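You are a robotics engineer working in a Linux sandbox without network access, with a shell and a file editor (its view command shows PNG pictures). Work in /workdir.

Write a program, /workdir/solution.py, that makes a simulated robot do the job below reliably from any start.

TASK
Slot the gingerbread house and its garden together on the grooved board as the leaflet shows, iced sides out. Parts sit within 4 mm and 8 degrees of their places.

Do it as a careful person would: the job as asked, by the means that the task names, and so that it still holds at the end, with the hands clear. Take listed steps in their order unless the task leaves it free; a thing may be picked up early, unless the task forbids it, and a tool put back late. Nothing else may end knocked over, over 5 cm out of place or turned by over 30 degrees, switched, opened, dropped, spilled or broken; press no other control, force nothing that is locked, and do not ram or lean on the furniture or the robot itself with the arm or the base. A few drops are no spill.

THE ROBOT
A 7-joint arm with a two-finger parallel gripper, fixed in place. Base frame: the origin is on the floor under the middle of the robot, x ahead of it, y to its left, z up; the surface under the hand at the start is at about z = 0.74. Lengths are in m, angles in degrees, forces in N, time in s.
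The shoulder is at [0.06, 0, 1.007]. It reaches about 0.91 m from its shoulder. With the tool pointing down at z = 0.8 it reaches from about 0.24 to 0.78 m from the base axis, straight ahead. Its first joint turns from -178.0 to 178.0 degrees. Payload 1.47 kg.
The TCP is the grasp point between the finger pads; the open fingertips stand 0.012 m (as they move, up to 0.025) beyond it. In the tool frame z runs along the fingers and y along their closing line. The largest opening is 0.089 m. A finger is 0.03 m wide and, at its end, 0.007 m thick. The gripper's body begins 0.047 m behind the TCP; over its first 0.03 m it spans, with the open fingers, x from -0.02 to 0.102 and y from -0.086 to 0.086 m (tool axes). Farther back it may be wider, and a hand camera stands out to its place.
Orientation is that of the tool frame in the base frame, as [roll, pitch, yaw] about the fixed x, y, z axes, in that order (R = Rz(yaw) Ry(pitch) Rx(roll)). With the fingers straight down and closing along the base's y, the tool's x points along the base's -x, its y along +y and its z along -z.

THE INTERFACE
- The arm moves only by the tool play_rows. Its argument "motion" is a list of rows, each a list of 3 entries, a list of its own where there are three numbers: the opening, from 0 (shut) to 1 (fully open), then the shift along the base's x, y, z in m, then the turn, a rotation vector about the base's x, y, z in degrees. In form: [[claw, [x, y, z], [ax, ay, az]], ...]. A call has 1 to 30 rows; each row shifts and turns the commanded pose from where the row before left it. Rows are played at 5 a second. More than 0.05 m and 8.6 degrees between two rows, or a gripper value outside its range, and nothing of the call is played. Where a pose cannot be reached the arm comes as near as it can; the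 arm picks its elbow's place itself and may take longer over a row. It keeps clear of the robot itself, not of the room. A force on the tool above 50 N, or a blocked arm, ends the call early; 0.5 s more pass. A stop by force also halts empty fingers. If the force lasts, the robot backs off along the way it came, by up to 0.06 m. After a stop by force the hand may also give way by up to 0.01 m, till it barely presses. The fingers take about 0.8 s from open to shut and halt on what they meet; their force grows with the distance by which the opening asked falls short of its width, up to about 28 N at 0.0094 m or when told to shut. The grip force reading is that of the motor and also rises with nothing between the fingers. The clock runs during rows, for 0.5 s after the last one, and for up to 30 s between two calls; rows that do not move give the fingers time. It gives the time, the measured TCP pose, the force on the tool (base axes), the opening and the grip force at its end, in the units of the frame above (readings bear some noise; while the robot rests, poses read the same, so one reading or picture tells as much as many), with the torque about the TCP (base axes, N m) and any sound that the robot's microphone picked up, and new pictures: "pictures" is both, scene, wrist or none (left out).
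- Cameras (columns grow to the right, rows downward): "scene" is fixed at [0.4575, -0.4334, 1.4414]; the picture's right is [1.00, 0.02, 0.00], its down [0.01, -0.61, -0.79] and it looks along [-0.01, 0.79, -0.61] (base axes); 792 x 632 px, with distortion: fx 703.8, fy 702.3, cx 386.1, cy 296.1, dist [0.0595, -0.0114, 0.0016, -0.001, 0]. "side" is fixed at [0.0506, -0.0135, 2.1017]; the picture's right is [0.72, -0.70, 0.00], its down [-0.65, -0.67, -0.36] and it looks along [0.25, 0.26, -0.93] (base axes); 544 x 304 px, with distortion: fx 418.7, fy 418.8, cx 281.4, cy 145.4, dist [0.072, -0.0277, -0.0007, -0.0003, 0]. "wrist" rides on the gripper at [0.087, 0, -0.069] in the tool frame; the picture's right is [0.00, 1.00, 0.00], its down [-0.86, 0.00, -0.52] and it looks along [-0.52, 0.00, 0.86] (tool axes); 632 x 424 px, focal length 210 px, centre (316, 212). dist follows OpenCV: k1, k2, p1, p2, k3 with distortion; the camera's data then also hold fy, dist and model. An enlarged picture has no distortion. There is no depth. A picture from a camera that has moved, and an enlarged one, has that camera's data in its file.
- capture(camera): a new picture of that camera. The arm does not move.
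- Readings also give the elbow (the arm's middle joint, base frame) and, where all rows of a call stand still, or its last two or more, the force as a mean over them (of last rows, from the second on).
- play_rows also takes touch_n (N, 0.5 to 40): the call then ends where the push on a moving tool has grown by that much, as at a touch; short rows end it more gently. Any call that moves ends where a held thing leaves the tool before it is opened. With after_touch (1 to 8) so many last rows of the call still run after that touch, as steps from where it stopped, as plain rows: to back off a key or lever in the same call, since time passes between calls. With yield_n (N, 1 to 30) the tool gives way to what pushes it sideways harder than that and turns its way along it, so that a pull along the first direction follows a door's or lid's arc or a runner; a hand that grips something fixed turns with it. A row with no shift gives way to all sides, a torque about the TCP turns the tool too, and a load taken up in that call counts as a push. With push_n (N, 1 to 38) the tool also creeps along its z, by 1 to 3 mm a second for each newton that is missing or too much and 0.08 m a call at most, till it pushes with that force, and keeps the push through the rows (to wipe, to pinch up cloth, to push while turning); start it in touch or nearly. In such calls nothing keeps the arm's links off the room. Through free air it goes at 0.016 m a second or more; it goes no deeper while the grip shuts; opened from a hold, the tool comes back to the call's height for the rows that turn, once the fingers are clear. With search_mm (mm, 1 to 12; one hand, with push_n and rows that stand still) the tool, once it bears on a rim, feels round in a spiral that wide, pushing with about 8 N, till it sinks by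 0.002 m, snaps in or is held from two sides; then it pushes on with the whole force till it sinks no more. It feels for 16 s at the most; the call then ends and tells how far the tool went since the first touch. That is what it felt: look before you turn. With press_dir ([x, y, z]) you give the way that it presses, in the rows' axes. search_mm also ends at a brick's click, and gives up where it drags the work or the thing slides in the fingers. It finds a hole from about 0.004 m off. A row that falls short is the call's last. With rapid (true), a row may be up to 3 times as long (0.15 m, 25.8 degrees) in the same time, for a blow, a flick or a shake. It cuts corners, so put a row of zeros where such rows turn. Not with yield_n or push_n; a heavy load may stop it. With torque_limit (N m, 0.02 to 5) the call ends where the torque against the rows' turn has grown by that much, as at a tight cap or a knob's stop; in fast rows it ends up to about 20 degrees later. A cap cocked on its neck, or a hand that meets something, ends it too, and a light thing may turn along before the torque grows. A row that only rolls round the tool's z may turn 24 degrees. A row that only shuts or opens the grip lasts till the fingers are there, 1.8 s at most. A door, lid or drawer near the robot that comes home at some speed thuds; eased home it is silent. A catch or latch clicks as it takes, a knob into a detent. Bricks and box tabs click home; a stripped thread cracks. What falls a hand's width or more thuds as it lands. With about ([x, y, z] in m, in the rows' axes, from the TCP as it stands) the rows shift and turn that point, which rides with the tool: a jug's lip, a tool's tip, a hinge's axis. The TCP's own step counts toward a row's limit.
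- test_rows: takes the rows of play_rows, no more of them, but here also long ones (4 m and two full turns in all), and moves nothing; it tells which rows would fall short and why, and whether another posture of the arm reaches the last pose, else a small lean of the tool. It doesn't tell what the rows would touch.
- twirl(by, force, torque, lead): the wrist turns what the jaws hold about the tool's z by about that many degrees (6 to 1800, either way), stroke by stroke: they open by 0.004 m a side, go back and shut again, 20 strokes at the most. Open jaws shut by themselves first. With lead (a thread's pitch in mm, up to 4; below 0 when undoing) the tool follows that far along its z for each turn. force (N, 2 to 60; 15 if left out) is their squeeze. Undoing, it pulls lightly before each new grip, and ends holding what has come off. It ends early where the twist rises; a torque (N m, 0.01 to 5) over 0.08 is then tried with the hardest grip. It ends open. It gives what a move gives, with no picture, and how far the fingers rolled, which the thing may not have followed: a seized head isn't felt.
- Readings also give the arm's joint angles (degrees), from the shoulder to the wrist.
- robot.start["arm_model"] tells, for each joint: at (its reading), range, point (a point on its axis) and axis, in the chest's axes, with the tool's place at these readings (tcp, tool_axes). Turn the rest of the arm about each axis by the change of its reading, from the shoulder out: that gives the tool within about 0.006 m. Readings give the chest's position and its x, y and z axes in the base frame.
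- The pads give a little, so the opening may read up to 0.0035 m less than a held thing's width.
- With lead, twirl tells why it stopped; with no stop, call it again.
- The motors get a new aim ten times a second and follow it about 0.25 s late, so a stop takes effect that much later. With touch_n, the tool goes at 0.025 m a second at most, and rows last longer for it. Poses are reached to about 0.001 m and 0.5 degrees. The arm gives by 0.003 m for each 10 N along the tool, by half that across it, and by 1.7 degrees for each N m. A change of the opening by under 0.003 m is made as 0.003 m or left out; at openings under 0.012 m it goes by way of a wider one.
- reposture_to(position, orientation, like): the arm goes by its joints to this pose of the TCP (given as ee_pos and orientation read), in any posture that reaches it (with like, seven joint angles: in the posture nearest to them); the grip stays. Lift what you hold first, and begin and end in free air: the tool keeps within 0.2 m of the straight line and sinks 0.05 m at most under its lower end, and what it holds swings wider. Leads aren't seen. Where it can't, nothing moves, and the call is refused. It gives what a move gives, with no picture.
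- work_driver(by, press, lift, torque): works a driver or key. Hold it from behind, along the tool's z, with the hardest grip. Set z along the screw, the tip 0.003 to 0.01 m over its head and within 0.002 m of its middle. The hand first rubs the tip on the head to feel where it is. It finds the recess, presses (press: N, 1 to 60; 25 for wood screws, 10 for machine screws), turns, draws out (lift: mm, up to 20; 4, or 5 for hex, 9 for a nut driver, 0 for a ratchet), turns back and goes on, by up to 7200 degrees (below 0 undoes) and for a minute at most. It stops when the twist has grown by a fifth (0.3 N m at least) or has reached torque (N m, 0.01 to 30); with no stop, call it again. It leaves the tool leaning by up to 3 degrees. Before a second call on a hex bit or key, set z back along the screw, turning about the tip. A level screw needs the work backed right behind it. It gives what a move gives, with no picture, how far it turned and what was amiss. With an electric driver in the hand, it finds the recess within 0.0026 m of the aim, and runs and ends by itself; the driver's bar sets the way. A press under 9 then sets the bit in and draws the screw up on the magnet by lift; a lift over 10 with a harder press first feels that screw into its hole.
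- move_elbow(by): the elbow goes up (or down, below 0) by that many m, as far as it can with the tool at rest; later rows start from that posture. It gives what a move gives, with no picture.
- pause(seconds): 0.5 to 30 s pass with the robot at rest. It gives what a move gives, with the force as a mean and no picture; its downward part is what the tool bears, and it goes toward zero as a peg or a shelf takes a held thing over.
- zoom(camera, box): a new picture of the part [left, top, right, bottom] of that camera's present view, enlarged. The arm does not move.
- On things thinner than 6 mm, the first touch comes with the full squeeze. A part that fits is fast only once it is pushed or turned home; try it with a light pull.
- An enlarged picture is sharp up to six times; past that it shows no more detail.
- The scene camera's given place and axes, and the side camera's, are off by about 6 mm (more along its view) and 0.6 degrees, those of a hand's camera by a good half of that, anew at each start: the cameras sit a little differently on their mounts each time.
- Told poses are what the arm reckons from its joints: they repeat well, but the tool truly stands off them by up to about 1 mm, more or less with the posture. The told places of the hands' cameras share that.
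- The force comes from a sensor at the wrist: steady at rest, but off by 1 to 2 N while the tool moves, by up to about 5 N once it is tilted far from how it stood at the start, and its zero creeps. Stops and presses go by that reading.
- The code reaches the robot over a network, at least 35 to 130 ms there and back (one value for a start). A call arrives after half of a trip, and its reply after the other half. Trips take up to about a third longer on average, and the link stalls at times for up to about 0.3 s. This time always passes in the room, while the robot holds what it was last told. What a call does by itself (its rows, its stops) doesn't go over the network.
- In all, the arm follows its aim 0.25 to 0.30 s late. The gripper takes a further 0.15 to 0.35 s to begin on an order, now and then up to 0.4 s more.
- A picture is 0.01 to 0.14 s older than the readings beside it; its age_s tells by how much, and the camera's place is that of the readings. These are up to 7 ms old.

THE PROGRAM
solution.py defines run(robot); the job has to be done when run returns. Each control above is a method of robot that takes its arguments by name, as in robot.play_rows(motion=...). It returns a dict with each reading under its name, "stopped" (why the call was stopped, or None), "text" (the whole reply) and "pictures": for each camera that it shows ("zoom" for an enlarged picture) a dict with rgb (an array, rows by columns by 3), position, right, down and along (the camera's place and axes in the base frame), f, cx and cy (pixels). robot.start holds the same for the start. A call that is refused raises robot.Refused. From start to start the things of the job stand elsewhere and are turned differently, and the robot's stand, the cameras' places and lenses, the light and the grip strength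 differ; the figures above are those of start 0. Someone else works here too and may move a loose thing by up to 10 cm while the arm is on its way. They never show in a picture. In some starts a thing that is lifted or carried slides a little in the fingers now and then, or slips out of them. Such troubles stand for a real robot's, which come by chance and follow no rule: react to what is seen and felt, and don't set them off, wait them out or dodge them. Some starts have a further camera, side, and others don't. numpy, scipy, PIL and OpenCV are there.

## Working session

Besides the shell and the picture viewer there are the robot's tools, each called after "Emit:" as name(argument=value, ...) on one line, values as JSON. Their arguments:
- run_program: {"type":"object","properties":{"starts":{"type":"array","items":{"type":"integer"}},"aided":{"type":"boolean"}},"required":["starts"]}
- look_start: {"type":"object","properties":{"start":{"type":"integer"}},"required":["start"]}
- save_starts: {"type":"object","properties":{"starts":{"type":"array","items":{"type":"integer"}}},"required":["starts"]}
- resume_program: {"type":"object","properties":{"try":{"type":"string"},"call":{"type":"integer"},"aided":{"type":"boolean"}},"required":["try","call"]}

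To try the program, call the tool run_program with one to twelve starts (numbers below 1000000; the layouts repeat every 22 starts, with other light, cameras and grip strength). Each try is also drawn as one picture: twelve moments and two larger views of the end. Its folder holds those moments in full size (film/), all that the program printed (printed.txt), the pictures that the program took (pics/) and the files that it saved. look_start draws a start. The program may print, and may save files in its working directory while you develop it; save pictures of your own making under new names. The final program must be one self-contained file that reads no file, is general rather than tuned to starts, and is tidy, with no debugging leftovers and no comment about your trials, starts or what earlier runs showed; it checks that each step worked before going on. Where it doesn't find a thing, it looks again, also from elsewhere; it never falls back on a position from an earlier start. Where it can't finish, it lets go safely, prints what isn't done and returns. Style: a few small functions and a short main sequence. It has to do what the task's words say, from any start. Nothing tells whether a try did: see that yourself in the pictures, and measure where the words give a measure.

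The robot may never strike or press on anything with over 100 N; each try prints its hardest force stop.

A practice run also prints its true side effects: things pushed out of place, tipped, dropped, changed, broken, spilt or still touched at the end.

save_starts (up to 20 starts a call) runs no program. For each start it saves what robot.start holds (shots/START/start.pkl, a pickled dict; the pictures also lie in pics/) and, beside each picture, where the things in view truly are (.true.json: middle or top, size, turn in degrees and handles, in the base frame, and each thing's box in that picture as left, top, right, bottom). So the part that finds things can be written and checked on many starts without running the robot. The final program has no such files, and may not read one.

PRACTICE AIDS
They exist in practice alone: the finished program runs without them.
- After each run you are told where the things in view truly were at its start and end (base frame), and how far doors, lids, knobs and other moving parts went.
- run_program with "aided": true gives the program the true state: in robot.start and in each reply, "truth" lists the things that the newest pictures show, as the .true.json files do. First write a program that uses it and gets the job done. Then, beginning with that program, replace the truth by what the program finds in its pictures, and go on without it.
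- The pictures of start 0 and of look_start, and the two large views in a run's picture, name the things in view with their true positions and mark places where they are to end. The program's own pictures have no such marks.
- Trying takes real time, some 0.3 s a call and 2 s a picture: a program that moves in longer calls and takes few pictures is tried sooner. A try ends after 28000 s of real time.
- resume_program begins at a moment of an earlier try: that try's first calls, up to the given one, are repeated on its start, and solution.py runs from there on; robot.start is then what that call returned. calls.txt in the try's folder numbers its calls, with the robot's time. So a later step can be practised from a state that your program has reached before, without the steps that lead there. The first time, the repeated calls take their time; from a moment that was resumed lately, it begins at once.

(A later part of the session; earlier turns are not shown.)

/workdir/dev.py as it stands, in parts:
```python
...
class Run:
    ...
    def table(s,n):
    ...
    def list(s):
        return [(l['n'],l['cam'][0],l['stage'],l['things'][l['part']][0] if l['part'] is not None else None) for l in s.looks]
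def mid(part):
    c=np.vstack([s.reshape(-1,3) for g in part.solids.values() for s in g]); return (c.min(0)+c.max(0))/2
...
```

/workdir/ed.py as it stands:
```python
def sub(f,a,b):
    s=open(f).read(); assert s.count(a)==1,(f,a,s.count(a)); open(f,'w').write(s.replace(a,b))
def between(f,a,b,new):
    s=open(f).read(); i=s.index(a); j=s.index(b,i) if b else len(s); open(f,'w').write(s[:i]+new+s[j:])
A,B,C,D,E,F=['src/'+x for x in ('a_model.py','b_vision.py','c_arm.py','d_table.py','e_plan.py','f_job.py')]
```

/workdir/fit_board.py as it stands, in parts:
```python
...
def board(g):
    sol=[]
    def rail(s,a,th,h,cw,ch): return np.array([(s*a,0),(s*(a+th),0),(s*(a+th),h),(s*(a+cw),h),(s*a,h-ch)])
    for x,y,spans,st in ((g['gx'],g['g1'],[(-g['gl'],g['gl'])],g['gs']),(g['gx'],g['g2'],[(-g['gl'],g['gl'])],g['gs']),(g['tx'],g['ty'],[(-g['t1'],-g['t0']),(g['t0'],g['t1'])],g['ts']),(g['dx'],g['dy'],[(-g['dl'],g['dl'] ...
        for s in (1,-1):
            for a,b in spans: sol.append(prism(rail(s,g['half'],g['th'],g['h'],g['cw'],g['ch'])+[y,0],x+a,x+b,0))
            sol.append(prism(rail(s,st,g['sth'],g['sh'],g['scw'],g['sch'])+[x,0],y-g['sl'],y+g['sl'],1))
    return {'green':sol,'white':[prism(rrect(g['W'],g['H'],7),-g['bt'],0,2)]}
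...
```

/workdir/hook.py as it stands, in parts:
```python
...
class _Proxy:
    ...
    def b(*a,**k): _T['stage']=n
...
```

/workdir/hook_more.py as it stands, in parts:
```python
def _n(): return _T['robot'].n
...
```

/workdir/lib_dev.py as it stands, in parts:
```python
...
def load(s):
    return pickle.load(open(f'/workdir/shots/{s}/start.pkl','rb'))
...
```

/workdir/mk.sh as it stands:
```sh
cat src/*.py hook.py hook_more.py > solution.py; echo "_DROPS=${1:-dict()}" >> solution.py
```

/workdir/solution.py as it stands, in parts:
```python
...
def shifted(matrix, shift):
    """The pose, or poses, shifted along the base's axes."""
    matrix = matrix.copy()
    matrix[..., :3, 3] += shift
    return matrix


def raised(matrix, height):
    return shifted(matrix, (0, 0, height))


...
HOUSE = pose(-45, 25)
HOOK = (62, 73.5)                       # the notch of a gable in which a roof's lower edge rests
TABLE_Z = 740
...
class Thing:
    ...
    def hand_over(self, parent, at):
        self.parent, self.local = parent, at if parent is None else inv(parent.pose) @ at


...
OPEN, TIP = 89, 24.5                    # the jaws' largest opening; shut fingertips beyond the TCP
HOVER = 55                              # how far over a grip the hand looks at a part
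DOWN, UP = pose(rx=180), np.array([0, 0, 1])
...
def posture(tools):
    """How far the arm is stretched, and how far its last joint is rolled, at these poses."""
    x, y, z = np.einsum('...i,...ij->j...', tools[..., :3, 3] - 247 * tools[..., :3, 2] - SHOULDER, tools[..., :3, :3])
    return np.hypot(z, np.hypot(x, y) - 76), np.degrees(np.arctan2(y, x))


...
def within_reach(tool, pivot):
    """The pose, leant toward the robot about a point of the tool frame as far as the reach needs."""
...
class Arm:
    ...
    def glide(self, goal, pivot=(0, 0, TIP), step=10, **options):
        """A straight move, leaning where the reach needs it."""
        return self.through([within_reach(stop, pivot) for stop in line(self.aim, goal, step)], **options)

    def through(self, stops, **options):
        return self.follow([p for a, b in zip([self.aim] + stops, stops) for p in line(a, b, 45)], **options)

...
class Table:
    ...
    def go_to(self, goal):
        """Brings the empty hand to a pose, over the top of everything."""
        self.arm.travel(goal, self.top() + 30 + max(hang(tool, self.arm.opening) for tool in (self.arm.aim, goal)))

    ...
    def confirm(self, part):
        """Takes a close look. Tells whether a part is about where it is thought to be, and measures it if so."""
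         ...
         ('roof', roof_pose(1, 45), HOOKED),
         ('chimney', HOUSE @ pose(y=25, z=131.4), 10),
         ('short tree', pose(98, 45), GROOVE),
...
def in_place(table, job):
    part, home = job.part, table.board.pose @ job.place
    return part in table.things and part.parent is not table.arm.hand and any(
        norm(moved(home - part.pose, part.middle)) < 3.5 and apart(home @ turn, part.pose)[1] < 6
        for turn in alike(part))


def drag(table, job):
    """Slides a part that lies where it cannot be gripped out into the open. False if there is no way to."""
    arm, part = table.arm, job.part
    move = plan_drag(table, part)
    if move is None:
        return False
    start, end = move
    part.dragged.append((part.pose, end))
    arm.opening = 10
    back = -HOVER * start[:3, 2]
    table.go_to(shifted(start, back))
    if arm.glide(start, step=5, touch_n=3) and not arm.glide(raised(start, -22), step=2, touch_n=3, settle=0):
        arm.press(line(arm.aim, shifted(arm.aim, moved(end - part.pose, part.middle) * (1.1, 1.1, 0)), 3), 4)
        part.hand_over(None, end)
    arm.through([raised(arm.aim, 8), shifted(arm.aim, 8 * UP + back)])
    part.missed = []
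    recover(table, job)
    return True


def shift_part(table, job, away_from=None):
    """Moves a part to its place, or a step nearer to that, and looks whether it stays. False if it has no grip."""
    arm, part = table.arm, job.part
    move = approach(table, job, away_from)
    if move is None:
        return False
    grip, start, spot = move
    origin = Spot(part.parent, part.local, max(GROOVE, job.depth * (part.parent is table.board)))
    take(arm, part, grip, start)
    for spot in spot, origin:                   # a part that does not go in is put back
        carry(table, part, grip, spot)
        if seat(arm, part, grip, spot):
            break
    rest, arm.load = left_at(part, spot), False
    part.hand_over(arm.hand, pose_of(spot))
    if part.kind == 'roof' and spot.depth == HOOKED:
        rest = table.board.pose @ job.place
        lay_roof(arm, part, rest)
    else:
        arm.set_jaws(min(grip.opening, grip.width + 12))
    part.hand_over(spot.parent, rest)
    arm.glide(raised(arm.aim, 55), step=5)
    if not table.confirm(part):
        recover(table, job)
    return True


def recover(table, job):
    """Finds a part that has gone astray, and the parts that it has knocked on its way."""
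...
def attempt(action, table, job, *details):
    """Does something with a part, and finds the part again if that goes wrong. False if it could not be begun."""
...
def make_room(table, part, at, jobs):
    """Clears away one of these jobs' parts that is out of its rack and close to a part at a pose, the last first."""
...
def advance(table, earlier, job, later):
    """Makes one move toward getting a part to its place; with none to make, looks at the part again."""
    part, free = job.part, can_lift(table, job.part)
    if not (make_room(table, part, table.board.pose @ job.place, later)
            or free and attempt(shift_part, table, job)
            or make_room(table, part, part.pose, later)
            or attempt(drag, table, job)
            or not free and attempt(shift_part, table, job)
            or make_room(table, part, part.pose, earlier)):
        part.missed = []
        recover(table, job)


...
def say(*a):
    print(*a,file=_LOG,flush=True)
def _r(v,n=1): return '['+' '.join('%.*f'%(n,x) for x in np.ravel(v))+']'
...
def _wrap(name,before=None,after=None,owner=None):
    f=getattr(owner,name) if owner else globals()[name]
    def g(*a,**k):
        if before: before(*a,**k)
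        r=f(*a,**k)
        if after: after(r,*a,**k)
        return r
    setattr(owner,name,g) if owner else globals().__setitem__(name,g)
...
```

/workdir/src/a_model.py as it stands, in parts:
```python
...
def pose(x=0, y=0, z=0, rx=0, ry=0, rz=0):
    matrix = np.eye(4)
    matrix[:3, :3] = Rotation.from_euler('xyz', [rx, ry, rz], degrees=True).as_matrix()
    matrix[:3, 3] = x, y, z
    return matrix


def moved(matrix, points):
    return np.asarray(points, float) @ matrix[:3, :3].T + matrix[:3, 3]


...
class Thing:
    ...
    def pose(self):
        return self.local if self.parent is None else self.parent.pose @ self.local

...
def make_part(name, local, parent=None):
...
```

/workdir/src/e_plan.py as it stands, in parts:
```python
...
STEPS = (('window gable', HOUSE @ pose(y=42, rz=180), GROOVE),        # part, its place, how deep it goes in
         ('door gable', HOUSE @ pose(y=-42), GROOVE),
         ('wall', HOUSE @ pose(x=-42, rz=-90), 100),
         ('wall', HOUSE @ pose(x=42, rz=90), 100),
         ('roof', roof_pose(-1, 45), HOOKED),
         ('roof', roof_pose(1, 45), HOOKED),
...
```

Emit:
run_program(starts=[66,67,68,69,70,71])

```text
start 66: the program ran to its end; ended at 641 s after 303 calls; force stops 0; side effects: none; picture: runs/039_start66/film.png
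truly, at the start (base frame, m): grooved board middle [0.391, 0.315, 0.749], turned -143.0 degrees; gingerbread fence middle [0.159, 0.476, 0.767], turned -26.0 degrees; gingerbread dog middle [0.185, 0.526, 0.778], turned -26.0 degrees; gingerbread wall middle [0.209, 0.577, 0.787], turned -26.0 degrees; gingerbread roof middle [0.234, 0.628, 0.79], turned -26.0 degrees; gingerbread door gable middle [0.259, 0.678, 0.815], turned -26.0 degrees; gingerbread fence middle [0.578, 0.054, 0.767], turned -45.0 degrees; gingerbread short tree middle [0.616, 0.091, 0.781], turned -45.0 degrees; gingerbread tall tree middle [0.654, 0.128, 0.797], turned -45.0 degrees; gingerbread wall middle [0.692, 0.165, 0.787], turned -45.0 degrees; gingerbread roof middle [0.73, 0.202, 0.79], turned -45.0 degrees; gingerbread window gable middle [0.767, 0.24, 0.815], turned -45.0 degrees; gingerbread chimney middle [0.364, 0.514, 0.762], turned -51.0 degrees; cooling rack middle [0.209, 0.577, 0.75], turned -26.0 degrees
truly, at the end (base frame, m): grooved board middle [0.391, 0.315, 0.749], turned -143.0 degrees; gingerbread fence middle [0.427, 0.442, 0.769], turned -144.0 degrees; gingerbread dog middle [0.281, 0.295, 0.78], turned -143.0 degrees; gingerbread wall middle [0.476, 0.348, 0.789], turned 127.0 degrees; gingerbread roof middle [0.469, 0.343, 0.855], turned 127.0 degrees; gingerbread door gable middle [0.417, 0.356, 0.817], turned -143.0 degrees; gingerbread fence middle [0.332, 0.37, 0.769], turned 37.0 degrees; gingerbread short tree middle [0.341, 0.22, 0.783], turned -143.0 degrees; gingerbread tall tree middle [0.341, 0.219, 0.799], turned -53.0 degrees; gingerbread wall middle [0.409, 0.297, 0.789], turned -53.0 degrees; gingerbread roof middle [0.415, 0.301, 0.855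], turned -53.0 degrees; gingerbread window gable middle [0.467, 0.289, 0.817], turned 37.0 degrees; gingerbread chimney middle [0.457, 0.303, 0.901], turned 37.0 degrees

start 67: the program ran to its end; ended at 722 s after 336 calls; force stops 0; side effects: none; picture: runs/039_start67/film.png
truly, at the start (base frame, m): grooved board middle [0.504, 0.338, 0.749], turned -63.0 degrees; gingerbread fence middle [0.239, 0.452, 0.767], turned -35.0 degrees; gingerbread dog middle [0.272, 0.497, 0.778], turned -35.0 degrees; gingerbread wall middle [0.304, 0.544, 0.787], turned -35.0 degrees; gingerbread roof middle [0.336, 0.59, 0.79], turned -35.0 degrees; gingerbread door gable middle [0.369, 0.636, 0.815], turned -35.0 degrees; gingerbread fence middle [0.596, 0.044, 0.767], turned -57.0 degrees; gingerbread short tree middle [0.641, 0.073, 0.781], turned -57.0 degrees; gingerbread tall tree middle [0.685, 0.102, 0.797], turned -57.0 degrees; gingerbread wall middle [0.73, 0.13, 0.787], turned -57.0 degrees; gingerbread roof middle [0.774, 0.159, 0.79], turned -57.0 degrees; gingerbread window gable middle [0.819, 0.188, 0.815], turned -57.0 degrees; gingerbread chimney middle [0.152, 0.435, 0.762], turned 103.0 degrees; cooling rack middle [0.708, 0.116, 0.75], turned -57.0 degrees
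truly, at the end (base frame, m): grooved board middle [0.504, 0.338, 0.749], turned -63.0 degrees; gingerbread fence middle [0.385, 0.395, 0.769], turned 116.0 degrees; gingerbread dog middle [0.505, 0.225, 0.78], turned -64.0 degrees; gingerbread wall middle [0.488, 0.427, 0.789], turned -154.0 degrees; gingerbread roof middle [0.492, 0.42, 0.855], turned -153.0 degrees; gingerbread door gable middle [0.469, 0.37, 0.817], turned -63.0 degrees; gingerbread fence middle [0.439, 0.288, 0.769], turned -64.0 degrees; gingerbread short tree middle [0.588, 0.271, 0.783], turned -64.0 degrees; gingerbread tall tree middle [0.589, 0.272, 0.799], turned 26.0 degrees; gingerbread wall middle [0.526, 0.352, 0.789], turned 26.0 degrees; gingerbread roof middle [0.522, 0.359, 0.855], turned 27.0 degrees; gingerbread window gable middle [0.544, 0.408, 0.817], turned 117.0 degrees; gingerbread chimney middle [0.529, 0.401, 0.902], turned 117.0 degrees; cooling rack middle [0.304, 0.543, 0.75], turned -35.0 degrees

start 68: the program ran to its end; ended at 617 s after 294 calls; force stops 0; side effects: none; picture: runs/039_start68/film.png
truly, at the start (base frame, m): grooved board middle [0.483, 0.265, 0.749], turned 46.0 degrees; gingerbread fence middle [0.268, 0.375, 0.767], turned -28.0 degrees; gingerbread dog middle [0.296, 0.424, 0.778], turned -28.0 degrees; gingerbread wall middle [0.322, 0.474, 0.787], turned -28.0 degrees; gingerbread roof middle [0.349, 0.524, 0.79], turned -28.0 degrees; gingerbread door gable middle [0.376, 0.573, 0.815], turned -28.0 degrees; gingerbread fence middle [0.636, -0.035, 0.767], turned -24.0 degrees; gingerbread short tree middle [0.658, 0.013, 0.781], turned -24.0 degrees; gingerbread tall tree middle [0.68, 0.061, 0.797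], turned -24.0 degrees; gingerbread wall middle [0.702, 0.109, 0.787], turned -24.0 degrees; gingerbread roof middle [0.724, 0.158, 0.79], turned -24.0 degrees; gingerbread window gable middle [0.746, 0.206, 0.815], turned -24.0 degrees; gingerbread chimney middle [0.07, 0.47, 0.762], turned 17.0 degrees; cooling rack middle [0.322, 0.474, 0.75], turned -28.0 degrees
truly, at the end (base frame, m): grooved board middle [0.483, 0.265, 0.749], turned 46.0 degrees; gingerbread fence middle [0.467, 0.135, 0.769], turned 46.0 degrees; gingerbread dog middle [0.589, 0.303, 0.78], turned 45.0 degrees; gingerbread wall middle [0.405, 0.22, 0.789], turned -44.0 degrees; gingerbread roof middle [0.41, 0.226, 0.855], turned -44.0 degrees; gingerbread door gable middle [0.465, 0.221, 0.817], turned 46.0 degrees; gingerbread fence middle [0.55, 0.22, 0.769], turned 46.0 degrees; gingerbread short tree middle [0.52, 0.367, 0.783], turned 46.0 degrees; gingerbread tall tree middle [0.52, 0.367, 0.799], turned -44.0 degrees; gingerbread wall middle [0.463, 0.282, 0.789], turned 136.0 degrees; gingerbread roof middle [0.457, 0.276, 0.855], turned 136.0 degrees; gingerbread window gable middle [0.404, 0.28, 0.817], turned -134.0 degrees; gingerbread chimney middle [0.416, 0.268, 0.902], turned -134.0 degrees; cooling rack middle [0.322, 0.474, 0.75], turned -29.0 degrees

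start 69: the program ran to its end; ended at 626 s after 288 calls; force stops 0; side effects: none; picture: runs/039_start69/film.png
truly, at the start (base frame, m): grooved board middle [0.48, -0.044, 0.749], turned -60.0 degrees; gingerbread fence middle [0.338, 0.25, 0.767], turned -91.0 degrees; gingerbread dog middle [0.394, 0.248, 0.778], turned -91.0 degrees; gingerbread wall middle [0.45, 0.248, 0.787], turned -91.0 degrees; gingerbread roof middle [0.507, 0.247, 0.79], turned -91.0 degrees; gingerbread door gable middle [0.563, 0.246, 0.815], turned -91.0 degrees; gingerbread fence middle [0.349, -0.402, 0.767], turned -71.0 degrees; gingerbread short tree middle [0.399, -0.384, 0.781], turned -71.0 degrees; gingerbread tall tree middle [0.45, -0.367, 0.797], turned -71.0 degrees; gingerbread wall middle [0.5, -0.35, 0.787], turned -71.0 degrees; gingerbread roof middle [0.55, -0.333, 0.79], turned -71.0 degrees; gingerbread window gable middle [0.6, -0.315, 0.815], turned -71.0 degrees; gingerbread chimney middle [0.358, 0.394, 0.762], turned -114.0 degrees; cooling rack middle [0.475, -0.359, 0.75], turned -71.0 degrees; leaflet middle [0.81, 0.032, 0.873], turned -81.0 degrees
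truly, at the end (base frame, m): grooved board middle [0.48, -0.044, 0.749], turned -60.0 degrees; gingerbread fence middle [0.359, 0.009, 0.769], turned -60.0 degrees; gingerbread dog middle [0.488, -0.157, 0.78], turned -61.0 degrees; gingerbread wall middle [0.46, 0.045, 0.789], turned -150.0 degrees; gingerbread roof middle [0.465, 0.038, 0.855], turned -150.0 degrees; gingerbread door gable middle [0.444, -0.014, 0.817], turned -60.0 degrees; gingerbread fence middle [0.42, -0.097, 0.769], turned -60.0 degrees; gingerbread short tree middle [0.569, -0.107, 0.783], turned -60.0 degrees; gingerbread tall tree middle [0.569, -0.107, 0.799], turned 29.0 degrees; gingerbread wall middle [0.503, -0.028, 0.789], turned 30.0 degrees; gingerbread roof middle [0.498, -0.022, 0.855], turned 30.0 degrees; gingerbread window gable middle [0.517, 0.028, 0.817], turned 120.0 degrees; gingerbread chimney middle [0.503, 0.021, 0.901], turned -60.0 degrees; cooling rack middle [0.45, 0.248, 0.75], turned -91.0 degrees; cooling rack middle [0.475, -0.359, 0.75], turned -71.0 degrees

start 70: the program ran to its end; ended at 642 s after 293 calls; force stops 0; side effects: none; picture: runs/039_start70/film.png
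truly, at the start (base frame, m): grooved board middle [0.457, 0.459, 0.749], turned 42.0 degrees; gingerbread fence middle [0.183, 0.477, 0.767], turned -30.0 degrees; gingerbread dog middle [0.211, 0.525, 0.778], turned -30.0 degrees; gingerbread wall middle [0.238, 0.575, 0.787], turned -30.0 degrees; gingerbread roof middle [0.266, 0.624, 0.79], turned -30.0 degrees; gingerbread door gable middle [0.293, 0.673, 0.815], turned -30.0 degrees; gingerbread fence middle [0.561, 0.11, 0.767], turned -38.0 degrees; gingerbread short tree middle [0.594, 0.152, 0.781], turned -38.0 degrees; gingerbread tall tree middle [0.626, 0.194, 0.797], turned -38.0 degrees; gingerbread wall middle [0.659, 0.236, 0.787], turned -38.0 degrees; gingerbread roof middle [0.691, 0.278, 0.79], turned -38.0 degrees; gingerbread window gable middle [0.724, 0.32, 0.815], turned -38.0 degrees; gingerbread chimney middle [0.439, 0.703, 0.762], turned 179.0 degrees; cooling rack middle [0.642, 0.215, 0.75], turned -38.0 degrees
truly, at the end (base frame, m): grooved board middle [0.457, 0.459, 0.749], turned 42.0 degrees; gingerbread fence middle [0.433, 0.33, 0.769], turned 42.0 degrees; gingerbread dog middle [0.567, 0.489, 0.78], turned 42.0 degrees; gingerbread wall middle [0.377, 0.419, 0.789], turned -48.0 degrees; gingerbread roof middle [0.384, 0.423, 0.855], turned -48.0 degrees; gingerbread door gable middle [0.436, 0.416, 0.817], turned 42.0 degrees; gingerbread fence middle [0.522, 0.41, 0.769], turned -138.0 degrees; gingerbread short tree middle [0.5, 0.559, 0.783], turned 42.0 degrees; gingerbread tall tree middle [0.5, 0.558, 0.799], turned 132.0 degrees; gingerbread wall middle [0.439, 0.476, 0.789], turned 132.0 degrees; gingerbread roof middle [0.433, 0.47, 0.855], turned 132.0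 degrees; gingerbread window gable middle [0.38, 0.479, 0.817], turned -138.0 degrees; gingerbread chimney middle [0.392, 0.466, 0.902], turned 42.0 degrees; cooling rack middle [0.238, 0.575, 0.75], turned -30.0 degrees; cooling rack middle [0.642, 0.215, 0.75], turned -38.0 degrees

start 71: the program ran to its end; ended at 635 s after 294 calls; force stops 0; side effects: none; picture: runs/039_start71/film.png
truly, at the start (base frame, m): grooved board middle [0.469, 0.28, 0.749], turned 72.0 degrees; gingerbread fence middle [0.15, 0.355, 0.767], turned -48.0 degrees; gingerbread dog middle [0.192, 0.392, 0.778], turned -48.0 degrees; gingerbread wall middle [0.233, 0.431, 0.787], turned -48.0 degrees; gingerbread roof middle [0.275, 0.469, 0.79], turned -48.0 degrees; gingerbread door gable middle [0.316, 0.507, 0.815], turned -48.0 degrees; gingerbread fence middle [0.63, -0.028, 0.767], turned -56.0 degrees; gingerbread short tree middle [0.674, 0.001, 0.781], turned -56.0 degrees; gingerbread tall tree middle [0.718, 0.031, 0.797], turned -56.0 degrees; gingerbread wall middle [0.762, 0.06, 0.787], turned -56.0 degrees; gingerbread roof middle [0.806, 0.09, 0.79], turned -56.0 degrees; gingerbread window gable middle [0.85, 0.119, 0.815], turned -56.0 degrees; gingerbread chimney middle [0.375, 0.611, 0.762], turned 46.0 degrees; cooling rack middle [0.233, 0.431, 0.75], turned -48.0 degrees
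truly, at the end (base frame, m): grooved board middle [0.469, 0.28, 0.749], turned 72.0 degrees; gingerbread fence middle [0.512, 0.156, 0.769], turned 72.0 degrees; gingerbread dog middle [0.548, 0.362, 0.78], turned 72.0 degrees; gingerbread wall middle [0.418, 0.205, 0.789], turned -18.0 degrees; gingerbread roof middle [0.421, 0.212, 0.855], turned -18.0 degrees; gingerbread door gable middle [0.471, 0.231, 0.817], turned 72.0 degrees; gingerbread fence middle [0.549, 0.271, 0.769], turned -108.0 degrees; gingerbread short tree middle [0.456, 0.388, 0.783], turned 72.0 degrees; gingerbread tall tree middle [0.456, 0.387, 0.799], turned -18.0 degrees; gingerbread wall middle [0.445, 0.285, 0.789], turned 162.0 degrees; gingerbread roof middle [0.442, 0.277, 0.855], turned 162.0 degrees; gingerbread window gable middle [0.391, 0.257, 0.817], turned -108.0 degrees; gingerbread chimney middle [0.408, 0.252, 0.901], turned -108.0 degrees; cooling rack middle [0.233, 0.431, 0.75], turned -48.0 degrees
```

```bash
cd /workdir && cat > chk.py <<'E'
"""lines: start, board x y yaw, then x y of fence dog wall roof door fence short tall wall roof window chimney (mm)"""
from dev import *
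names='fence,dog,wall,roof,door gable,fence,short tree,tall tree,wall,roof,window gable,chimney'.split(',')
for l in sys.stdin:
    v=list(map(float,l.split()))
    if not v: continue
    P=moved(inv(pose(v[1],v[2],0,rz=v[3])),np.insert(np.reshape(v[4:],(12,2)),2,0,1))
    e=[min(norm((moved(pl,mid(make_part(n,pose())))-p)[:2]) for m,pl,_ in STEPS if m==n) for n,p in zip(names,P)]
    print(int(v[0]),'worst %.1f (%s)'%(max(e),names[np.argmax(e)]),np.round(e,1))
E
python3 chk.py <<'E'
66 391 315 -143 427 442 281 295 476 348 469 343 417 356 332 370 341 220 341 219 409 297 415 301 467 289 457 303
67 504 338 -63 385 395 505 225 488 427 492 420 469 370 439 288 588 271 589 272 526 352 522 359 544 408 529 401
68 483 265 46 467 135 589 303 405 220 410 226 465 221 550 220 520 367 520 367 463 282 457 276 404 280 416 268
69 480 -44 -60 359 9 488 -157 460 45 465 38 444 -14 420 -97 569 -107 569 -107 503 -28 498 -22 517 28 503 21
70 457 459 42 433 330 567 489 377 419 384 423 436 416 522 410 500 559 500 558 439 476 433 470 380 479 392 466
71 469 280 72 512 156 548 362 418 205 421 212 471 231 549 271 456 388 456 387 445 285 442 277 391 257 408 252
E
python3 lg.py 039 | cut -c1-400
```

```text
66 worst 2.1 (dog) [0.3 2.1 0.8 0.5 0.4 1.1 1.2 1.6 0.6 0.6 0.5 0.9]
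67 worst 1.8 (roof) [0.2 1.  1.2 1.8 0.7 0.6 0.6 1.  1.1 0.6 0.9 0.9]
68 worst 1.8 (wall) [1.3 1.  0.5 0.8 1.  1.  1.3 1.3 1.8 1.4 0.9 0.7]
69 worst 3.1 (roof) [2.2 0.5 2.2 3.1 1.3 1.8 1.2 1.2 3.  1.7 1.5 2.4]
70 worst 3.1 (roof) [0.9 1.3 1.4 3.1 1.1 0.5 1.  0.3 1.  0.8 1.3 1.9]
71 worst 1.6 (fence) [0.9 0.4 0.3 0.4 1.  1.6 1.  0.5 0.7 0.7 1.  0.8]
039_start66 12 parts
== fence #221 
  plan F10 > board 11 depth 12 | m #225 0.73 no truth | held #228 w 5.5/7 | m #231 0.75 no truth | touch x3 last touch #242 [4.1 0.1 -0.3 -0.1 -0 -0.2] | m #252 0.96 no truth | in place True
   plain offsets 1(0.93) 0(0.92) 1(0.95) 1(0.96) 1(0.97) 1(0.97) 2(0.92) 0(0.97) 2(0.86) 1(0.96) 2(0.85)
039_start67 12 parts
== window gable #16 
  plan F41 > board 40 depth 12 | m #19 0.91 no truth | held #22 w 5.9/7 | m #25 0.96 no truth | touch x6 last pressed [0.4 1.9 4.9 0.9 -0.5 -0.1] | m #61 0.82 no truth | in place False [2.9 1 3.7 -0.6 -3.5 0.1] 
  plan F4 > board 0 depth 12 | m #64 0.90 no truth | held #67 w 5.6/7 | m #69 0.87 no truth | touch #72 [0.8 -0 0 -0.1 -0.4 -0.6] | m #82 0.90 no truth | in place True
   plain offsets 1(0.95) 1(0.96) 1(0.96) 1(0.92) 1(0.91) 1(0.93) 1(0.92) 1(0.92) 1(0.95) 1(0.95) 1(0.78)
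039_start68 12 parts
== fence #240 
  plan F10 > board 11 depth 12 | m #243 0.49 no truth | held #246 w 5.9/7 | m #248 0.80 no truth | touch #251 [0.9 0.1 7 0.1 -0.3 0.4] | pressed [1.4 -0.2 6.8 -0 -0.5 0.4] | touch #255 [-3.4 -0 -0.1 0.1 0.1 -0.1] | m #265 0.86 no truth | in place True
== dog #265 
  plan F10 > board 10 depth 12 | m #268 0.47 no truth | held #271 w 5.2/7 | m #273 0.87 no truth | touch #276 [-1 0.2 0.1 0 0.3 -0.1] | m #286 0.86 no truth | in place True | review #294 12
   plain offsets 1(0.97) 1(0.97) 0(0.95) 0(0.97) 1(0.98) 1(0.90) 1(0.95) 1(0.96) 0(0.93) 1(0.93)
039_start69 12 parts
   plain offsets 1(0.78) 0(0.82) 1(0.97) 2(0.96) 2(0.98) 1(0.92) 1(0.87) 0(0.96) 1(0.91) 1(0.96) 1(0.95) 1(0.85)
039_start70 12 parts
   plain offsets 0(0.95) 0(0.97) 0(0.97) 0(0.96) 2(0.98) 1(0.94) 1(0.88) 1(0.96) 1(0.94) 0(0.95) 1(0.93) 0(0.91)
039_start71 12 parts
   plain offsets 1(0.94) 0(0.92) 1(0.96) 1(0.95) 1(0.96) 2(0.92) 2(0.92) 1(0.95) 0(0.90) 0(0.95) 1(0.94) 0(0.84)
```

View /workdir/runs/039_start69/film.png

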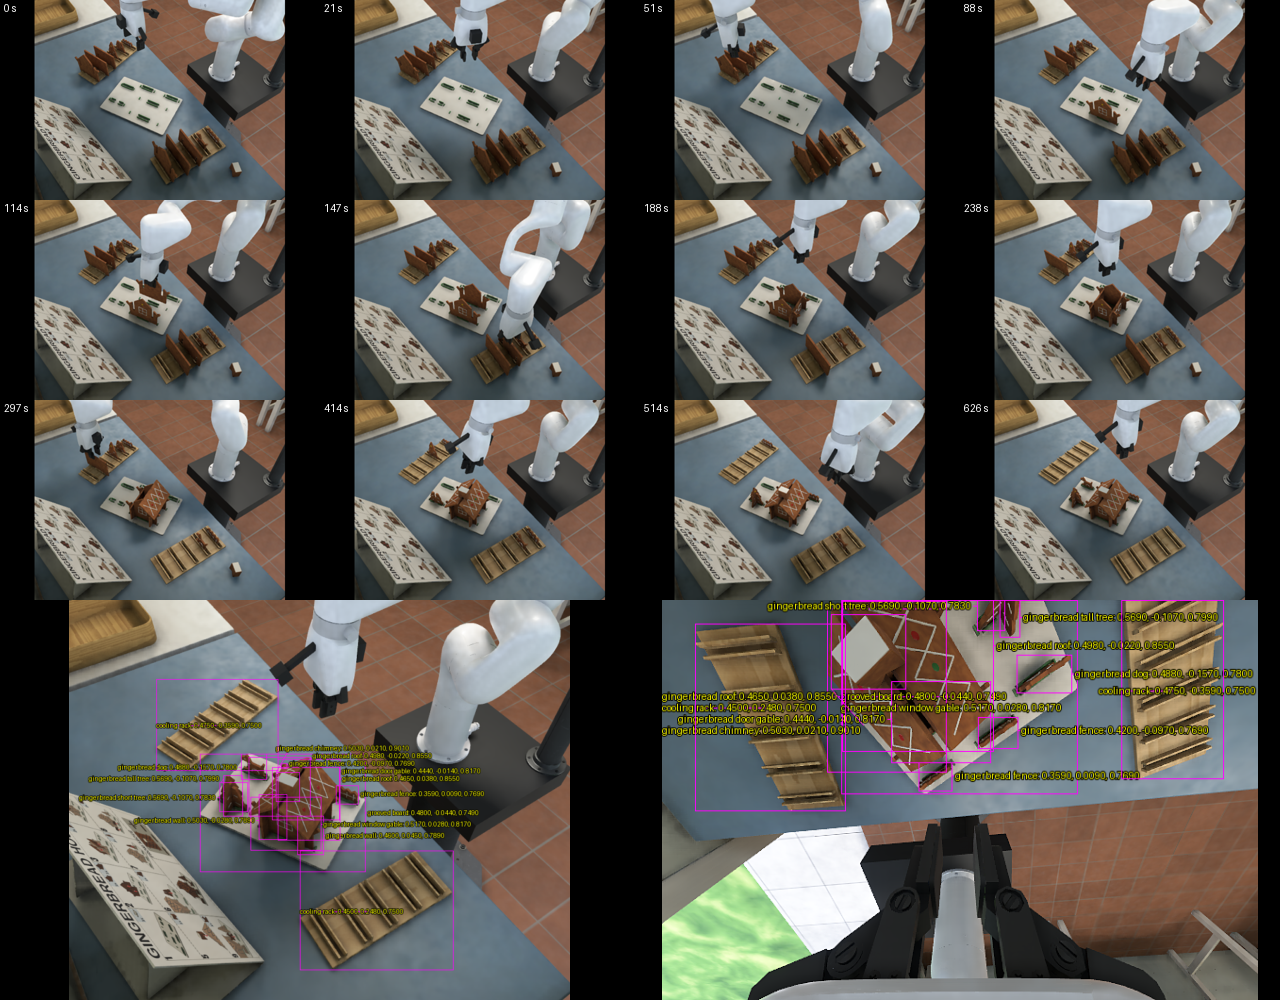

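```bash
cd /workdir && cat > t_off.py <<'E'
from dev import *
R={}
for d in sorted(sum([glob.glob('runs/%s*'%a) for a in sys.argv[1:]],[])):
    try: L=pickle.load(open(d+'/looks.pkl','rb'))['looks']
    except Exception: continue
    l=L[-1]
    if not l['truth'] or 'Stopped' in open(d+'/printed.txt').read(): continue
    tr=l['truth']; B=l['things'][0][2].copy(); b=[t for t in tr if 'board' in t['name']]
    if not b: continue
    B[:2,3]=np.array(b[0]['centre'][:2])*1e3; B[2,3]=750
    for i,(n,pl,_) in enumerate(STEPS):
        c=[moved(inv(B),np.array(t['centre'])*1e3)-moved(pl,mid(make_part(n,pose()))) for t in tr if t['name'].endswith(n)]
        if c: R.setdefault(i,[]).append(min(c,key=norm))
print(tr[0])
for i in sorted(R):
    a=np.array(R[i]); print('%-13s'%STEPS[i][0],len(a),'mean',a.mean(0).round(1),'sd',a.std(0).round(1),'worst',np.sort(norm(a,axis=1))[-4:].round(1))
E
python3 t_off.py 030 031 032 033 036 037 038; cat start0/pics/000_scene.json | head -c 1500; ls shots | head -3; python3 -c "
import json,glob
f=sorted(glob.glob('/workdir/shots/0/**/*.true.json',recursive=True))[0]; d=json.load(open(f)); print(f); print(json.dumps(d)[:900])"
```

```text
{'name': 'grooved board', 'centre': [0.517, 0.13, 0.749], 'size': [0.3, 0.2, 0.019], 'yaw': 51.0, 'tilt': 0, 'foot_top_z': [0.74, 0.759]}
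window gable  13 mean [ 0.2  0.2 -0.5] sd [0.9 0.7 0.1] worst [1.5 1.5 1.7 1.9]
door gable    13 mean [ 0.3 -0.1 -0.4] sd [0.7 1.  0.3] worst [1.3 1.4 1.9 3.3]
wall          13 mean [ 0.1  0.2 -0. ] sd [0.8 1.1 0.1] worst [1.4 1.8 1.9 2.3]
wall          13 mean [ 0.   0.6 -0. ] sd [0.8 1.  0. ] worst [1.6 1.9 1.9 2.7]
roof          13 mean [ 0.4  0.1 -1. ] sd [0.6 1.8 0.1] worst [2.7 2.9 3.1 3.2]
roof          13 mean [-0.2  0.5 -1. ] sd [0.7 1.3 0. ] worst [2.3 2.3 2.4 2.6]
chimney       13 mean [ 0.   0.2 -1.7] sd [0.7 1.2 0.5] worst [2.6 2.7 2.7 2.8]
short tree    13 mean [ 0.1  0.2 -0. ] sd [0.8 1.  0.1] worst [1.5 1.6 1.8 1.9]
tall tree     13 mean [ 0.4  0.4 -0. ] sd [1.  1.5 0.1] worst [2.4 2.5 2.6 2.9]
fence         13 mean [-0.1  0.2  0. ] sd [0.9 0.5 0.1] worst [1.3 1.4 1.5 1.6]
fence         13 mean [ 0.2 -0.   0. ] sd [1.2 0.5 0.1] worst [1.6 1.6 1.7 1.7]
dog           13 mean [-0.5 -0.   0. ] sd [1.1 0.7 0.2] worst [1.4 1.4 2.7 2.9]
{"position": [0.4575, -0.4334, 1.4414], "right": [0.9999, 0.0154, 0.0], "down": [0.0094, -0.608, -0.7939], "along": [-0.0122, 0.7938, -0.6081], "f": 703.8, "cx": 386.1, "cy": 296.1, "fy": 702.3, "dist": [0.0595, -0.0114, 0.0016, -0.001, 0], "model": "radial", "age_s": 0.043}0
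1
10
/workdir/shots/0/pics/000_scene.true.json
{"time_s": 0.0, "things": [{"name": "grooved board", "centre": [0.391, 0.315, 0.749], "size": [0.3, 0.2, 0.019], "yaw": -143.0, "tilt": 0, "foot_top_z": [0.74, 0.759], "box": [230, 284, 479, 449]}, {"name": "gingerbread fence", "centre": [0.159, 0.476, 0.767], "size": [0.064, 0.007, 0.038], "yaw": -26.0, "tilt": 0, "foot_top_z": [0.748, 0.786], "box": [197, 263, 233, 289]}, {"name": "gingerbread dog", "centre": [0.185, 0.526, 0.778], "size": [0.06, 0.007, 0.06], "yaw": -26.0, "tilt": 0, "foot_top_z": [0.748, 0.808], "box": [219, 240, 252, 270]}, {"name": "gingerbread wall", "centre": [0.209, 0.577, 0.787], "size": [0.13, 0.007, 0.078], "yaw": -26.0, "tilt": 0, "foot_top_z": [0.748, 0.826], "box": [219, 204, 290, 262]}, {"name": "gingerbread roof", "centre": [0.234, 0.628, 0.79], "size": [0.14, 0.007, 0.085], "yaw": -26.0, "tilt": 0, "foot_top_z": [0.748, 0.833], "box": [237, 185, 289, 23
```

```bash
cd /workdir && python3 - <<'E'
import glob,re,numpy as np
R={}
for d in sorted(glob.glob('runs/03[0-9]*')):
    try: B=open(d+'/dev.log').read().split('== ')[1:]
    except: continue
    k=0
    for b in B:
        n=b.split(' n=')[0]; m=re.findall(r'in place (True|False) \[(.*?)\]',b)
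        if not m: continue
        v=np.array(m[-1][1].split(),float)
        if m[-1][0]=='True':
            if n=='roof':
                k+=1; n+=str(k); 
                if abs(v[3:]).max()>90: v[0]*=1
            R.setdefault(n,[]).append(v[:3])
        for f,x in m:
            v=np.array(x.split(),float)
            if f=='False' and np.linalg.norm(v[:3])<12: print('near miss',d[5:],n,v)
for n,a in R.items():
    a=np.array(a); print('%-13s'%n,len(a),a.mean(0).round(1),a.std(0).round(1),np.sort(np.linalg.norm(a,axis=1))[-5:].round(1))
E
```

```text
near miss 031_start0 door gable [ 1.000e-01 -0.000e+00 -5.000e-01  1.000e-01  0.000e+00 -1.796e+02]
near miss 031_start0 door gable [  -0.9   -0.    -1.2    0.2    0.2 -179.7]
near miss 031_start0 door gable [ 2.000e-01 -1.000e-01 -5.000e-01  1.000e-01  1.000e-01 -1.797e+02]
near miss 031_start0 door gable [-5.000e-01 -1.000e-01 -1.000e+00 -3.000e-01 -3.000e-01  1.799e+02]
near miss 031_start0 door gable [  -0.2    0.4   -1.     0.2    0.2 -179.7]
near miss 031_start0 door gable [-7.000e-01 -2.000e-01 -1.300e+00  3.000e-01  1.000e-01 -1.797e+02]
near miss 031_start0 door gable [-7.000e-01 -2.000e-01 -1.000e+00  1.000e-01  2.000e-01 -1.796e+02]
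near miss 031_start0 door gable [-6.000e-01 -2.000e-01 -5.000e-01  1.000e-01  2.000e-01 -1.798e+02]
near miss 031_start0 door gable [ 2.000e-01 -1.000e-01 -4.000e-01 -0.000e+00  2.000e-01 -1.799e+02]
near miss 031_start0 door gable [-4.000e-01 -4.000e-01 -9.000e-01  1.000e-01  2.000e-01 -1.798e+02]
near miss 033_start22 fence [-1.   0.7 -3.3  1.1  0.1  0.6]
near miss 038_start49 fence [   0.4   -3.6    0.5    0.4   15.7 -179.3]
near miss 039_start67 window gable [ 2.9  1.   3.7 -0.6 -3.5  0.1]
window gable  40 [-0.  -0.1 -0.6] [0.5 0.4 0.7] [1.6 1.7 1.8 1.9 2.2]
door gable    36 [-0.1 -0.  -0.7] [0.5 0.4 0.9] [2.2 2.5 2.7 2.8 2.8]
wall          72 [ 0.2  0.2 -0.7] [0.9 0.5 0.8] [2.3 2.3 2.3 2.5 3. ]
roof1         33 [ 0.4  1.1 -0.6] [1.2 0.4 0.3] [2.2 2.3 2.4 2.6 2.7]
roof2         31 [ 0.2  1.  -0.5] [1.2 0.5 0.5] [2.3 2.3 2.6 2.7 2.8]
chimney       29 [ 0.  -0.2 -1.3] [0.5 0.6 0.6] [2.2 2.2 2.3 2.4 2.4]
short tree    26 [ 0.5  0.1 -0.6] [0.6 0.5 0.8] [1.6 1.9 2.  2.5 2.9]
tall tree     25 [ 0.4 -0.2 -0.1] [1.2 0.6 0.4] [1.9 1.9 2.2 2.5 2.6]
fence         47 [ 0.2  0.4 -0.6] [0.8 0.4 0.9] [2.1 2.2 2.2 2.8 3.4]
dog           23 [-0.5 -0.  -0.2] [0.6 0.5 0.7] [1.6 1.7 1.7 1.7 1.8]
```

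```bash
cd /workdir && python3 - <<'E'
from ed import *
sub(A,"HOOK = (62, 73.5)                       # the notch","HOOK = (61.7, 72.6)                     # the notch")
sub(E,"pose(y=25, z=131.4)","pose(y=25, z=130.3)")
sub(F,"def drag(table, job):",'''def nudge(table, job):
    """Pushes a roof that lies too far along the ridge back by its end. False if that is not how the part lies."""
    arm, part, home = table.arm, job.part, table.board.pose @ job.place
    along = moved(inv(home) @ part.pose, part.middle)[0]
    if part.kind != 'roof' or abs(along) < 2 or not in_place(table, job._replace(place=job.place @ pose(along))):
        return False
    beside = home @ pose(*part.middle, rx=45) @ pose(math.copysign(85, along), 0, TIP - 8)
    goal = min((beside @ pose(rz=roll) @ DOWN for roll in (0, 180)), key=lambda tool: abs(posture(tool)[1]))
    start = shifted(goal, home[:3, 0] * (along + math.copysign(6, along)))
    arm.opening = 0
    table.go_to(raised(start, HOVER))
    if arm.glide(start, step=5, touch_n=3):
        arm.glide(goal, step=1, touch_n=3)
        part.hand_over(table.board, part.pose @ pose(*moved(inv(part.pose), moved(home, part.middle)) - part.middle))
    arm.through([within_reach(raised(start, z), (0, 0, TIP)) for z in (0, HOVER)])
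    check(table, job)
    return True


def drag(table, job):''')
sub(F,'''    if not table.confirm(part):
        recover(table, job)
    return True
''','''    check(table, job)
    nudge(table, job)
    return True


def check(table, job):
    if not table.confirm(job.part):
        recover(table, job)
''')
sub(F,'''    if not (make_room(table, part, table.board.pose @ job.place, later)
''','''    if not (attempt(nudge, table, job)
            or make_room(table, part, table.board.pose @ job.place, later)
''')
sub(F,"part.hand_over(table.board, part.pose @ pose(*moved(inv(part.pose), moved(home, part.middle)) - part.middle))","part.hand_over(table.board, shifted(part.pose, -along * home[:3, 0]))")
E
cat >> hook_more.py <<'E'
_SKEW={}
_entries=entries
def entries(table,part,place,depth):
    return _entries(table,part,place,depth) if _T.get('k') not in _SKEW else [s._replace(local=shifted(s.local,place[:3,0]*_SKEW[_T['k']])) for s in _entries(table,part,place,depth)]
def _off(t,job): return _r(moved(inv(t.board.pose@job.place)@job.part.pose,job.part.middle)-job.part.middle)
_wrap('nudge',lambda t,j:_T.__setitem__('off',_off(t,j)),lambda r,t,j: say('  NUDGED n=%d'%_n(),_T['off'],'>',_off(t,j)) if r else None)
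E
tail -32 hook_more.py | grep -n "_run=run\|def run" ; sh mk.sh; echo "_SKEW={4:5,5:8}" >> solution.py; python3 -c "import solution"; python3 t_plan.py plain 1 
```

```text
18:_run=run
19:def run(robot):
1 F41>40 F20>20 F0>0 F0>0 F0>14 F20>24 F0>0 F20>20 F10>10 F10>11 F10>11 F10>10 21s
```

Emit:
run_program(starts=[26,31], aided=true)

```text
start 26: the program ran to its end; ended at 695 s after 320 calls; force stops 0; side effects: none; picture: runs/040_start26/film.png
truly, at the start (base frame, m): grooved board middle [0.457, 0.459, 0.749], turned 42.0 degrees; gingerbread fence middle [0.183, 0.477, 0.767], turned -30.0 degrees; gingerbread dog middle [0.211, 0.525, 0.778], turned -30.0 degrees; gingerbread wall middle [0.238, 0.575, 0.787], turned -30.0 degrees; gingerbread roof middle [0.266, 0.624, 0.79], turned -30.0 degrees; gingerbread door gable middle [0.293, 0.673, 0.815], turned -30.0 degrees; gingerbread fence middle [0.561, 0.11, 0.767], turned -38.0 degrees; gingerbread short tree middle [0.594, 0.152, 0.781], turned -38.0 degrees; gingerbread tall tree middle [0.626, 0.194, 0.797], turned -38.0 degrees; gingerbread wall middle [0.659, 0.236, 0.787], turned -38.0 degrees; gingerbread roof middle [0.691, 0.278, 0.79], turned -38.0 degrees; gingerbread window gable middle [0.724, 0.32, 0.815], turned -38.0 degrees; gingerbread chimney middle [0.439, 0.703, 0.762], turned 179.0 degrees; cooling rack middle [0.238, 0.575, 0.75], turned -30.0 degrees
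truly, at the end (base frame, m): grooved board middle [0.457, 0.459, 0.749], turned 42.0 degrees; gingerbread fence middle [0.434, 0.329, 0.769], turned -138.0 degrees; gingerbread dog middle [0.566, 0.49, 0.78], turned 42.0 degrees; gingerbread wall middle [0.375, 0.42, 0.789], turned -48.0 degrees; gingerbread roof middle [0.384, 0.422, 0.855], turned -48.0 degrees; gingerbread door gable middle [0.435, 0.416, 0.817], turned 42.0 degrees; gingerbread fence middle [0.522, 0.41, 0.769], turned -138.0 degrees; gingerbread short tree middle [0.5, 0.558, 0.783], turned 42.0 degrees; gingerbread tall tree middle [0.5, 0.559, 0.799], turned 131.0 degrees; gingerbread wall middle [0.438, 0.476, 0.789], turned 132.0 degrees; gingerbread roof middle [0.432, 0.471, 0.855], turned 132.0 degrees; gingerbread window gable middle [0.379, 0.478, 0.817], turned -138.0 degrees; gingerbread chimney middle [0.39, 0.466, 0.901], turned -138.0 degrees; cooling rack middle [0.238, 0.575, 0.75], turned -30.0 degrees; cooling rack middle [0.642, 0.215, 0.75], turned -38.0 degrees

start 31: the program ran to its end; ended at 676 s after 318 calls; force stops 0; side effects: none; picture: runs/040_start31/film.png
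truly, at the start (base frame, m): grooved board middle [0.481, -0.099, 0.749], turned 163.0 degrees; gingerbread fence middle [0.317, 0.126, 0.767], turned -74.0 degrees; gingerbread dog middle [0.371, 0.141, 0.778], turned -74.0 degrees; gingerbread wall middle [0.425, 0.158, 0.787], turned -74.0 degrees; gingerbread roof middle [0.479, 0.173, 0.79], turned -74.0 degrees; gingerbread door gable middle [0.533, 0.189, 0.815], turned -74.0 degrees; gingerbread fence middle [0.383, -0.381, 0.767], turned -84.0 degrees; gingerbread short tree middle [0.436, -0.376, 0.781], turned -84.0 degrees; gingerbread tall tree middle [0.489, -0.37, 0.797], turned -84.0 degrees; gingerbread wall middle [0.541, -0.365, 0.787], turned -84.0 degrees; gingerbread roof middle [0.594, -0.36, 0.79], turned -84.0 degrees; gingerbread window gable middle [0.647, -0.355, 0.815], turned -84.0 degrees; gingerbread chimney middle [0.544, 0.305, 0.762], turned 14.0 degrees; cooling rack middle [0.515, -0.368, 0.75], turned -84.0 degrees
truly, at the end (base frame, m): grooved board middle [0.481, -0.099, 0.749], turned 163.0 degrees; gingerbread fence middle [0.605, -0.053, 0.769], turned -17.0 degrees; gingerbread dog middle [0.4, -0.022, 0.78], turned 163.0 degrees; gingerbread wall middle [0.558, -0.148, 0.789], turned 73.0 degrees; gingerbread roof middle [0.551, -0.143, 0.855], turned 73.0 degrees; gingerbread door gable middle [0.53, -0.095, 0.817], turned 163.0 degrees; gingerbread fence middle [0.49, -0.018, 0.769], turned -17.0 degrees; gingerbread short tree middle [0.375, -0.113, 0.783], turned -17.0 degrees; gingerbread tall tree middle [0.374, -0.114, 0.799], turned -107.0 degrees; gingerbread wall middle [0.477, -0.124, 0.789], turned -107.0 degrees; gingerbread roof middle [0.485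, -0.126, 0.855], turned -107.0 degrees; gingerbread window gable middle [0.505, -0.176, 0.818], turned -17.0 degrees; gingerbread chimney middle [0.511, -0.159, 0.901], turned -17.0 degrees; cooling rack middle [0.425, 0.158, 0.75], turned -74.0 degrees; cooling rack middle [0.515, -0.368, 0.75], turned -84.0 degrees
```

```bash
cd /workdir && for d in runs/040*; do sed -n '/== roof/,/== short/p' $d/dev.log | grep -v 'plan\|held\|board' | cut -c1-150; done
```

```text
== roof n=104
  measure n=107 roof 0.89 true-est [1.2 0.5 -0.5] yaw -0 tilt 0
  touch n=115 [-0.0 0.2 -0.1 0.1 0.0 -0.0]
  measure n=127 roof 0.98 true-est [0.1 -0.3 0.2] yaw 0 tilt 45
  measure n=139 roof 0.95 true-est [-0.4 0.4 0.1] yaw -0 tilt 45
  NUDGED n=139 [5.9 0.4 0.2] > [-0.1 0.0 0.6]
  in place True [-0.1 0.0 0.6 0.9 -0.1 -0.1]
== roof n=139
  measure n=142 roof 0.92 true-est [0.1 0.2 -0.5] yaw -0 tilt 0
  touch n=151 [0.0 -0.1 0.1 -0.2 0.1 -0.0]
  measure n=163 roof 0.94 true-est [0.1 -0.3 0.3] yaw 0 tilt 45
  measure n=175 roof 0.95 true-est [0.0 -0.7 -0.0] yaw 0 tilt 45
  NUDGED n=175 [6.1 -0.3 -0.6] > [0.7 -0.3 -0.7]
  in place True [0.7 -0.3 -0.7 0.6 0.0 0.1]
== chimney n=175
  REPOSTURE [-81 36 136 146 -39 44 29]
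  > [46 2 6 96 -0 82 0]
  measure n=180 chimney 0.86 true-est [0.1 0.2 0.3] yaw -180 tilt 0
  touch n=188 [0.7 0.1 0.0 -0.1 -0.1 -0.0]
  measure n=198 chimney 0.89 true-est [0.5 0.4 -0.5] yaw 180 tilt 0
  in place True [-0.2 0.4 -0.2 -1.6 0.8 0.3]
== short tree n=198
== roof n=107
  measure n=110 roof 0.85 true-est [0.7 -0.3 -0.5] yaw -0 tilt 0
  touch n=119 [-0.1 -0.4 -0.1 -0.0 0.1 -0.2]
  measure n=131 roof 0.98 true-est [0.0 -0.5 1.0] yaw -0 tilt 45
  measure n=143 roof 0.97 true-est [-0.6 0.0 1.1] yaw -0 tilt 45
  NUDGED n=143 [5.2 0.2 -1.2] > [1.1 -0.1 -1.0]
  in place True [1.1 -0.1 -1.0 0.6 -0.0 0.0]
== roof n=143
  measure n=146 roof 0.79 true-est [0.8 -0.4 -0.5] yaw 0 tilt 0
  touch n=154 [-0.4 0.4 0.5 -0.1 0.3 -0.2]
  measure n=166 roof 0.96 true-est [0.2 -1.2 0.2] yaw -0 tilt 45
  measure n=178 roof 0.96 true-est [0.7 -1.1 0.1] yaw -0 tilt 45
  NUDGED n=178 [6.6 1.2 0.1] > [-1.0 1.2 0.2]
  in place True [-1.0 1.2 0.2 0.5 -0.0 -0.0]
== chimney n=178
  measure n=181 chimney 0.90 true-est [0.5 -0.6 0.2] yaw 179 tilt 0
  touch n=189 [-0.3 0.3 0.3 0.3 -0.1 -0.1]
  measure n=199 chimney 0.93 true-est [-0.2 0.1 -0.4] yaw -180 tilt 0
  in place True [-0.1 -1.3 -0.4 0.1 -1.1 -0.2]
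== short tree n=199
```

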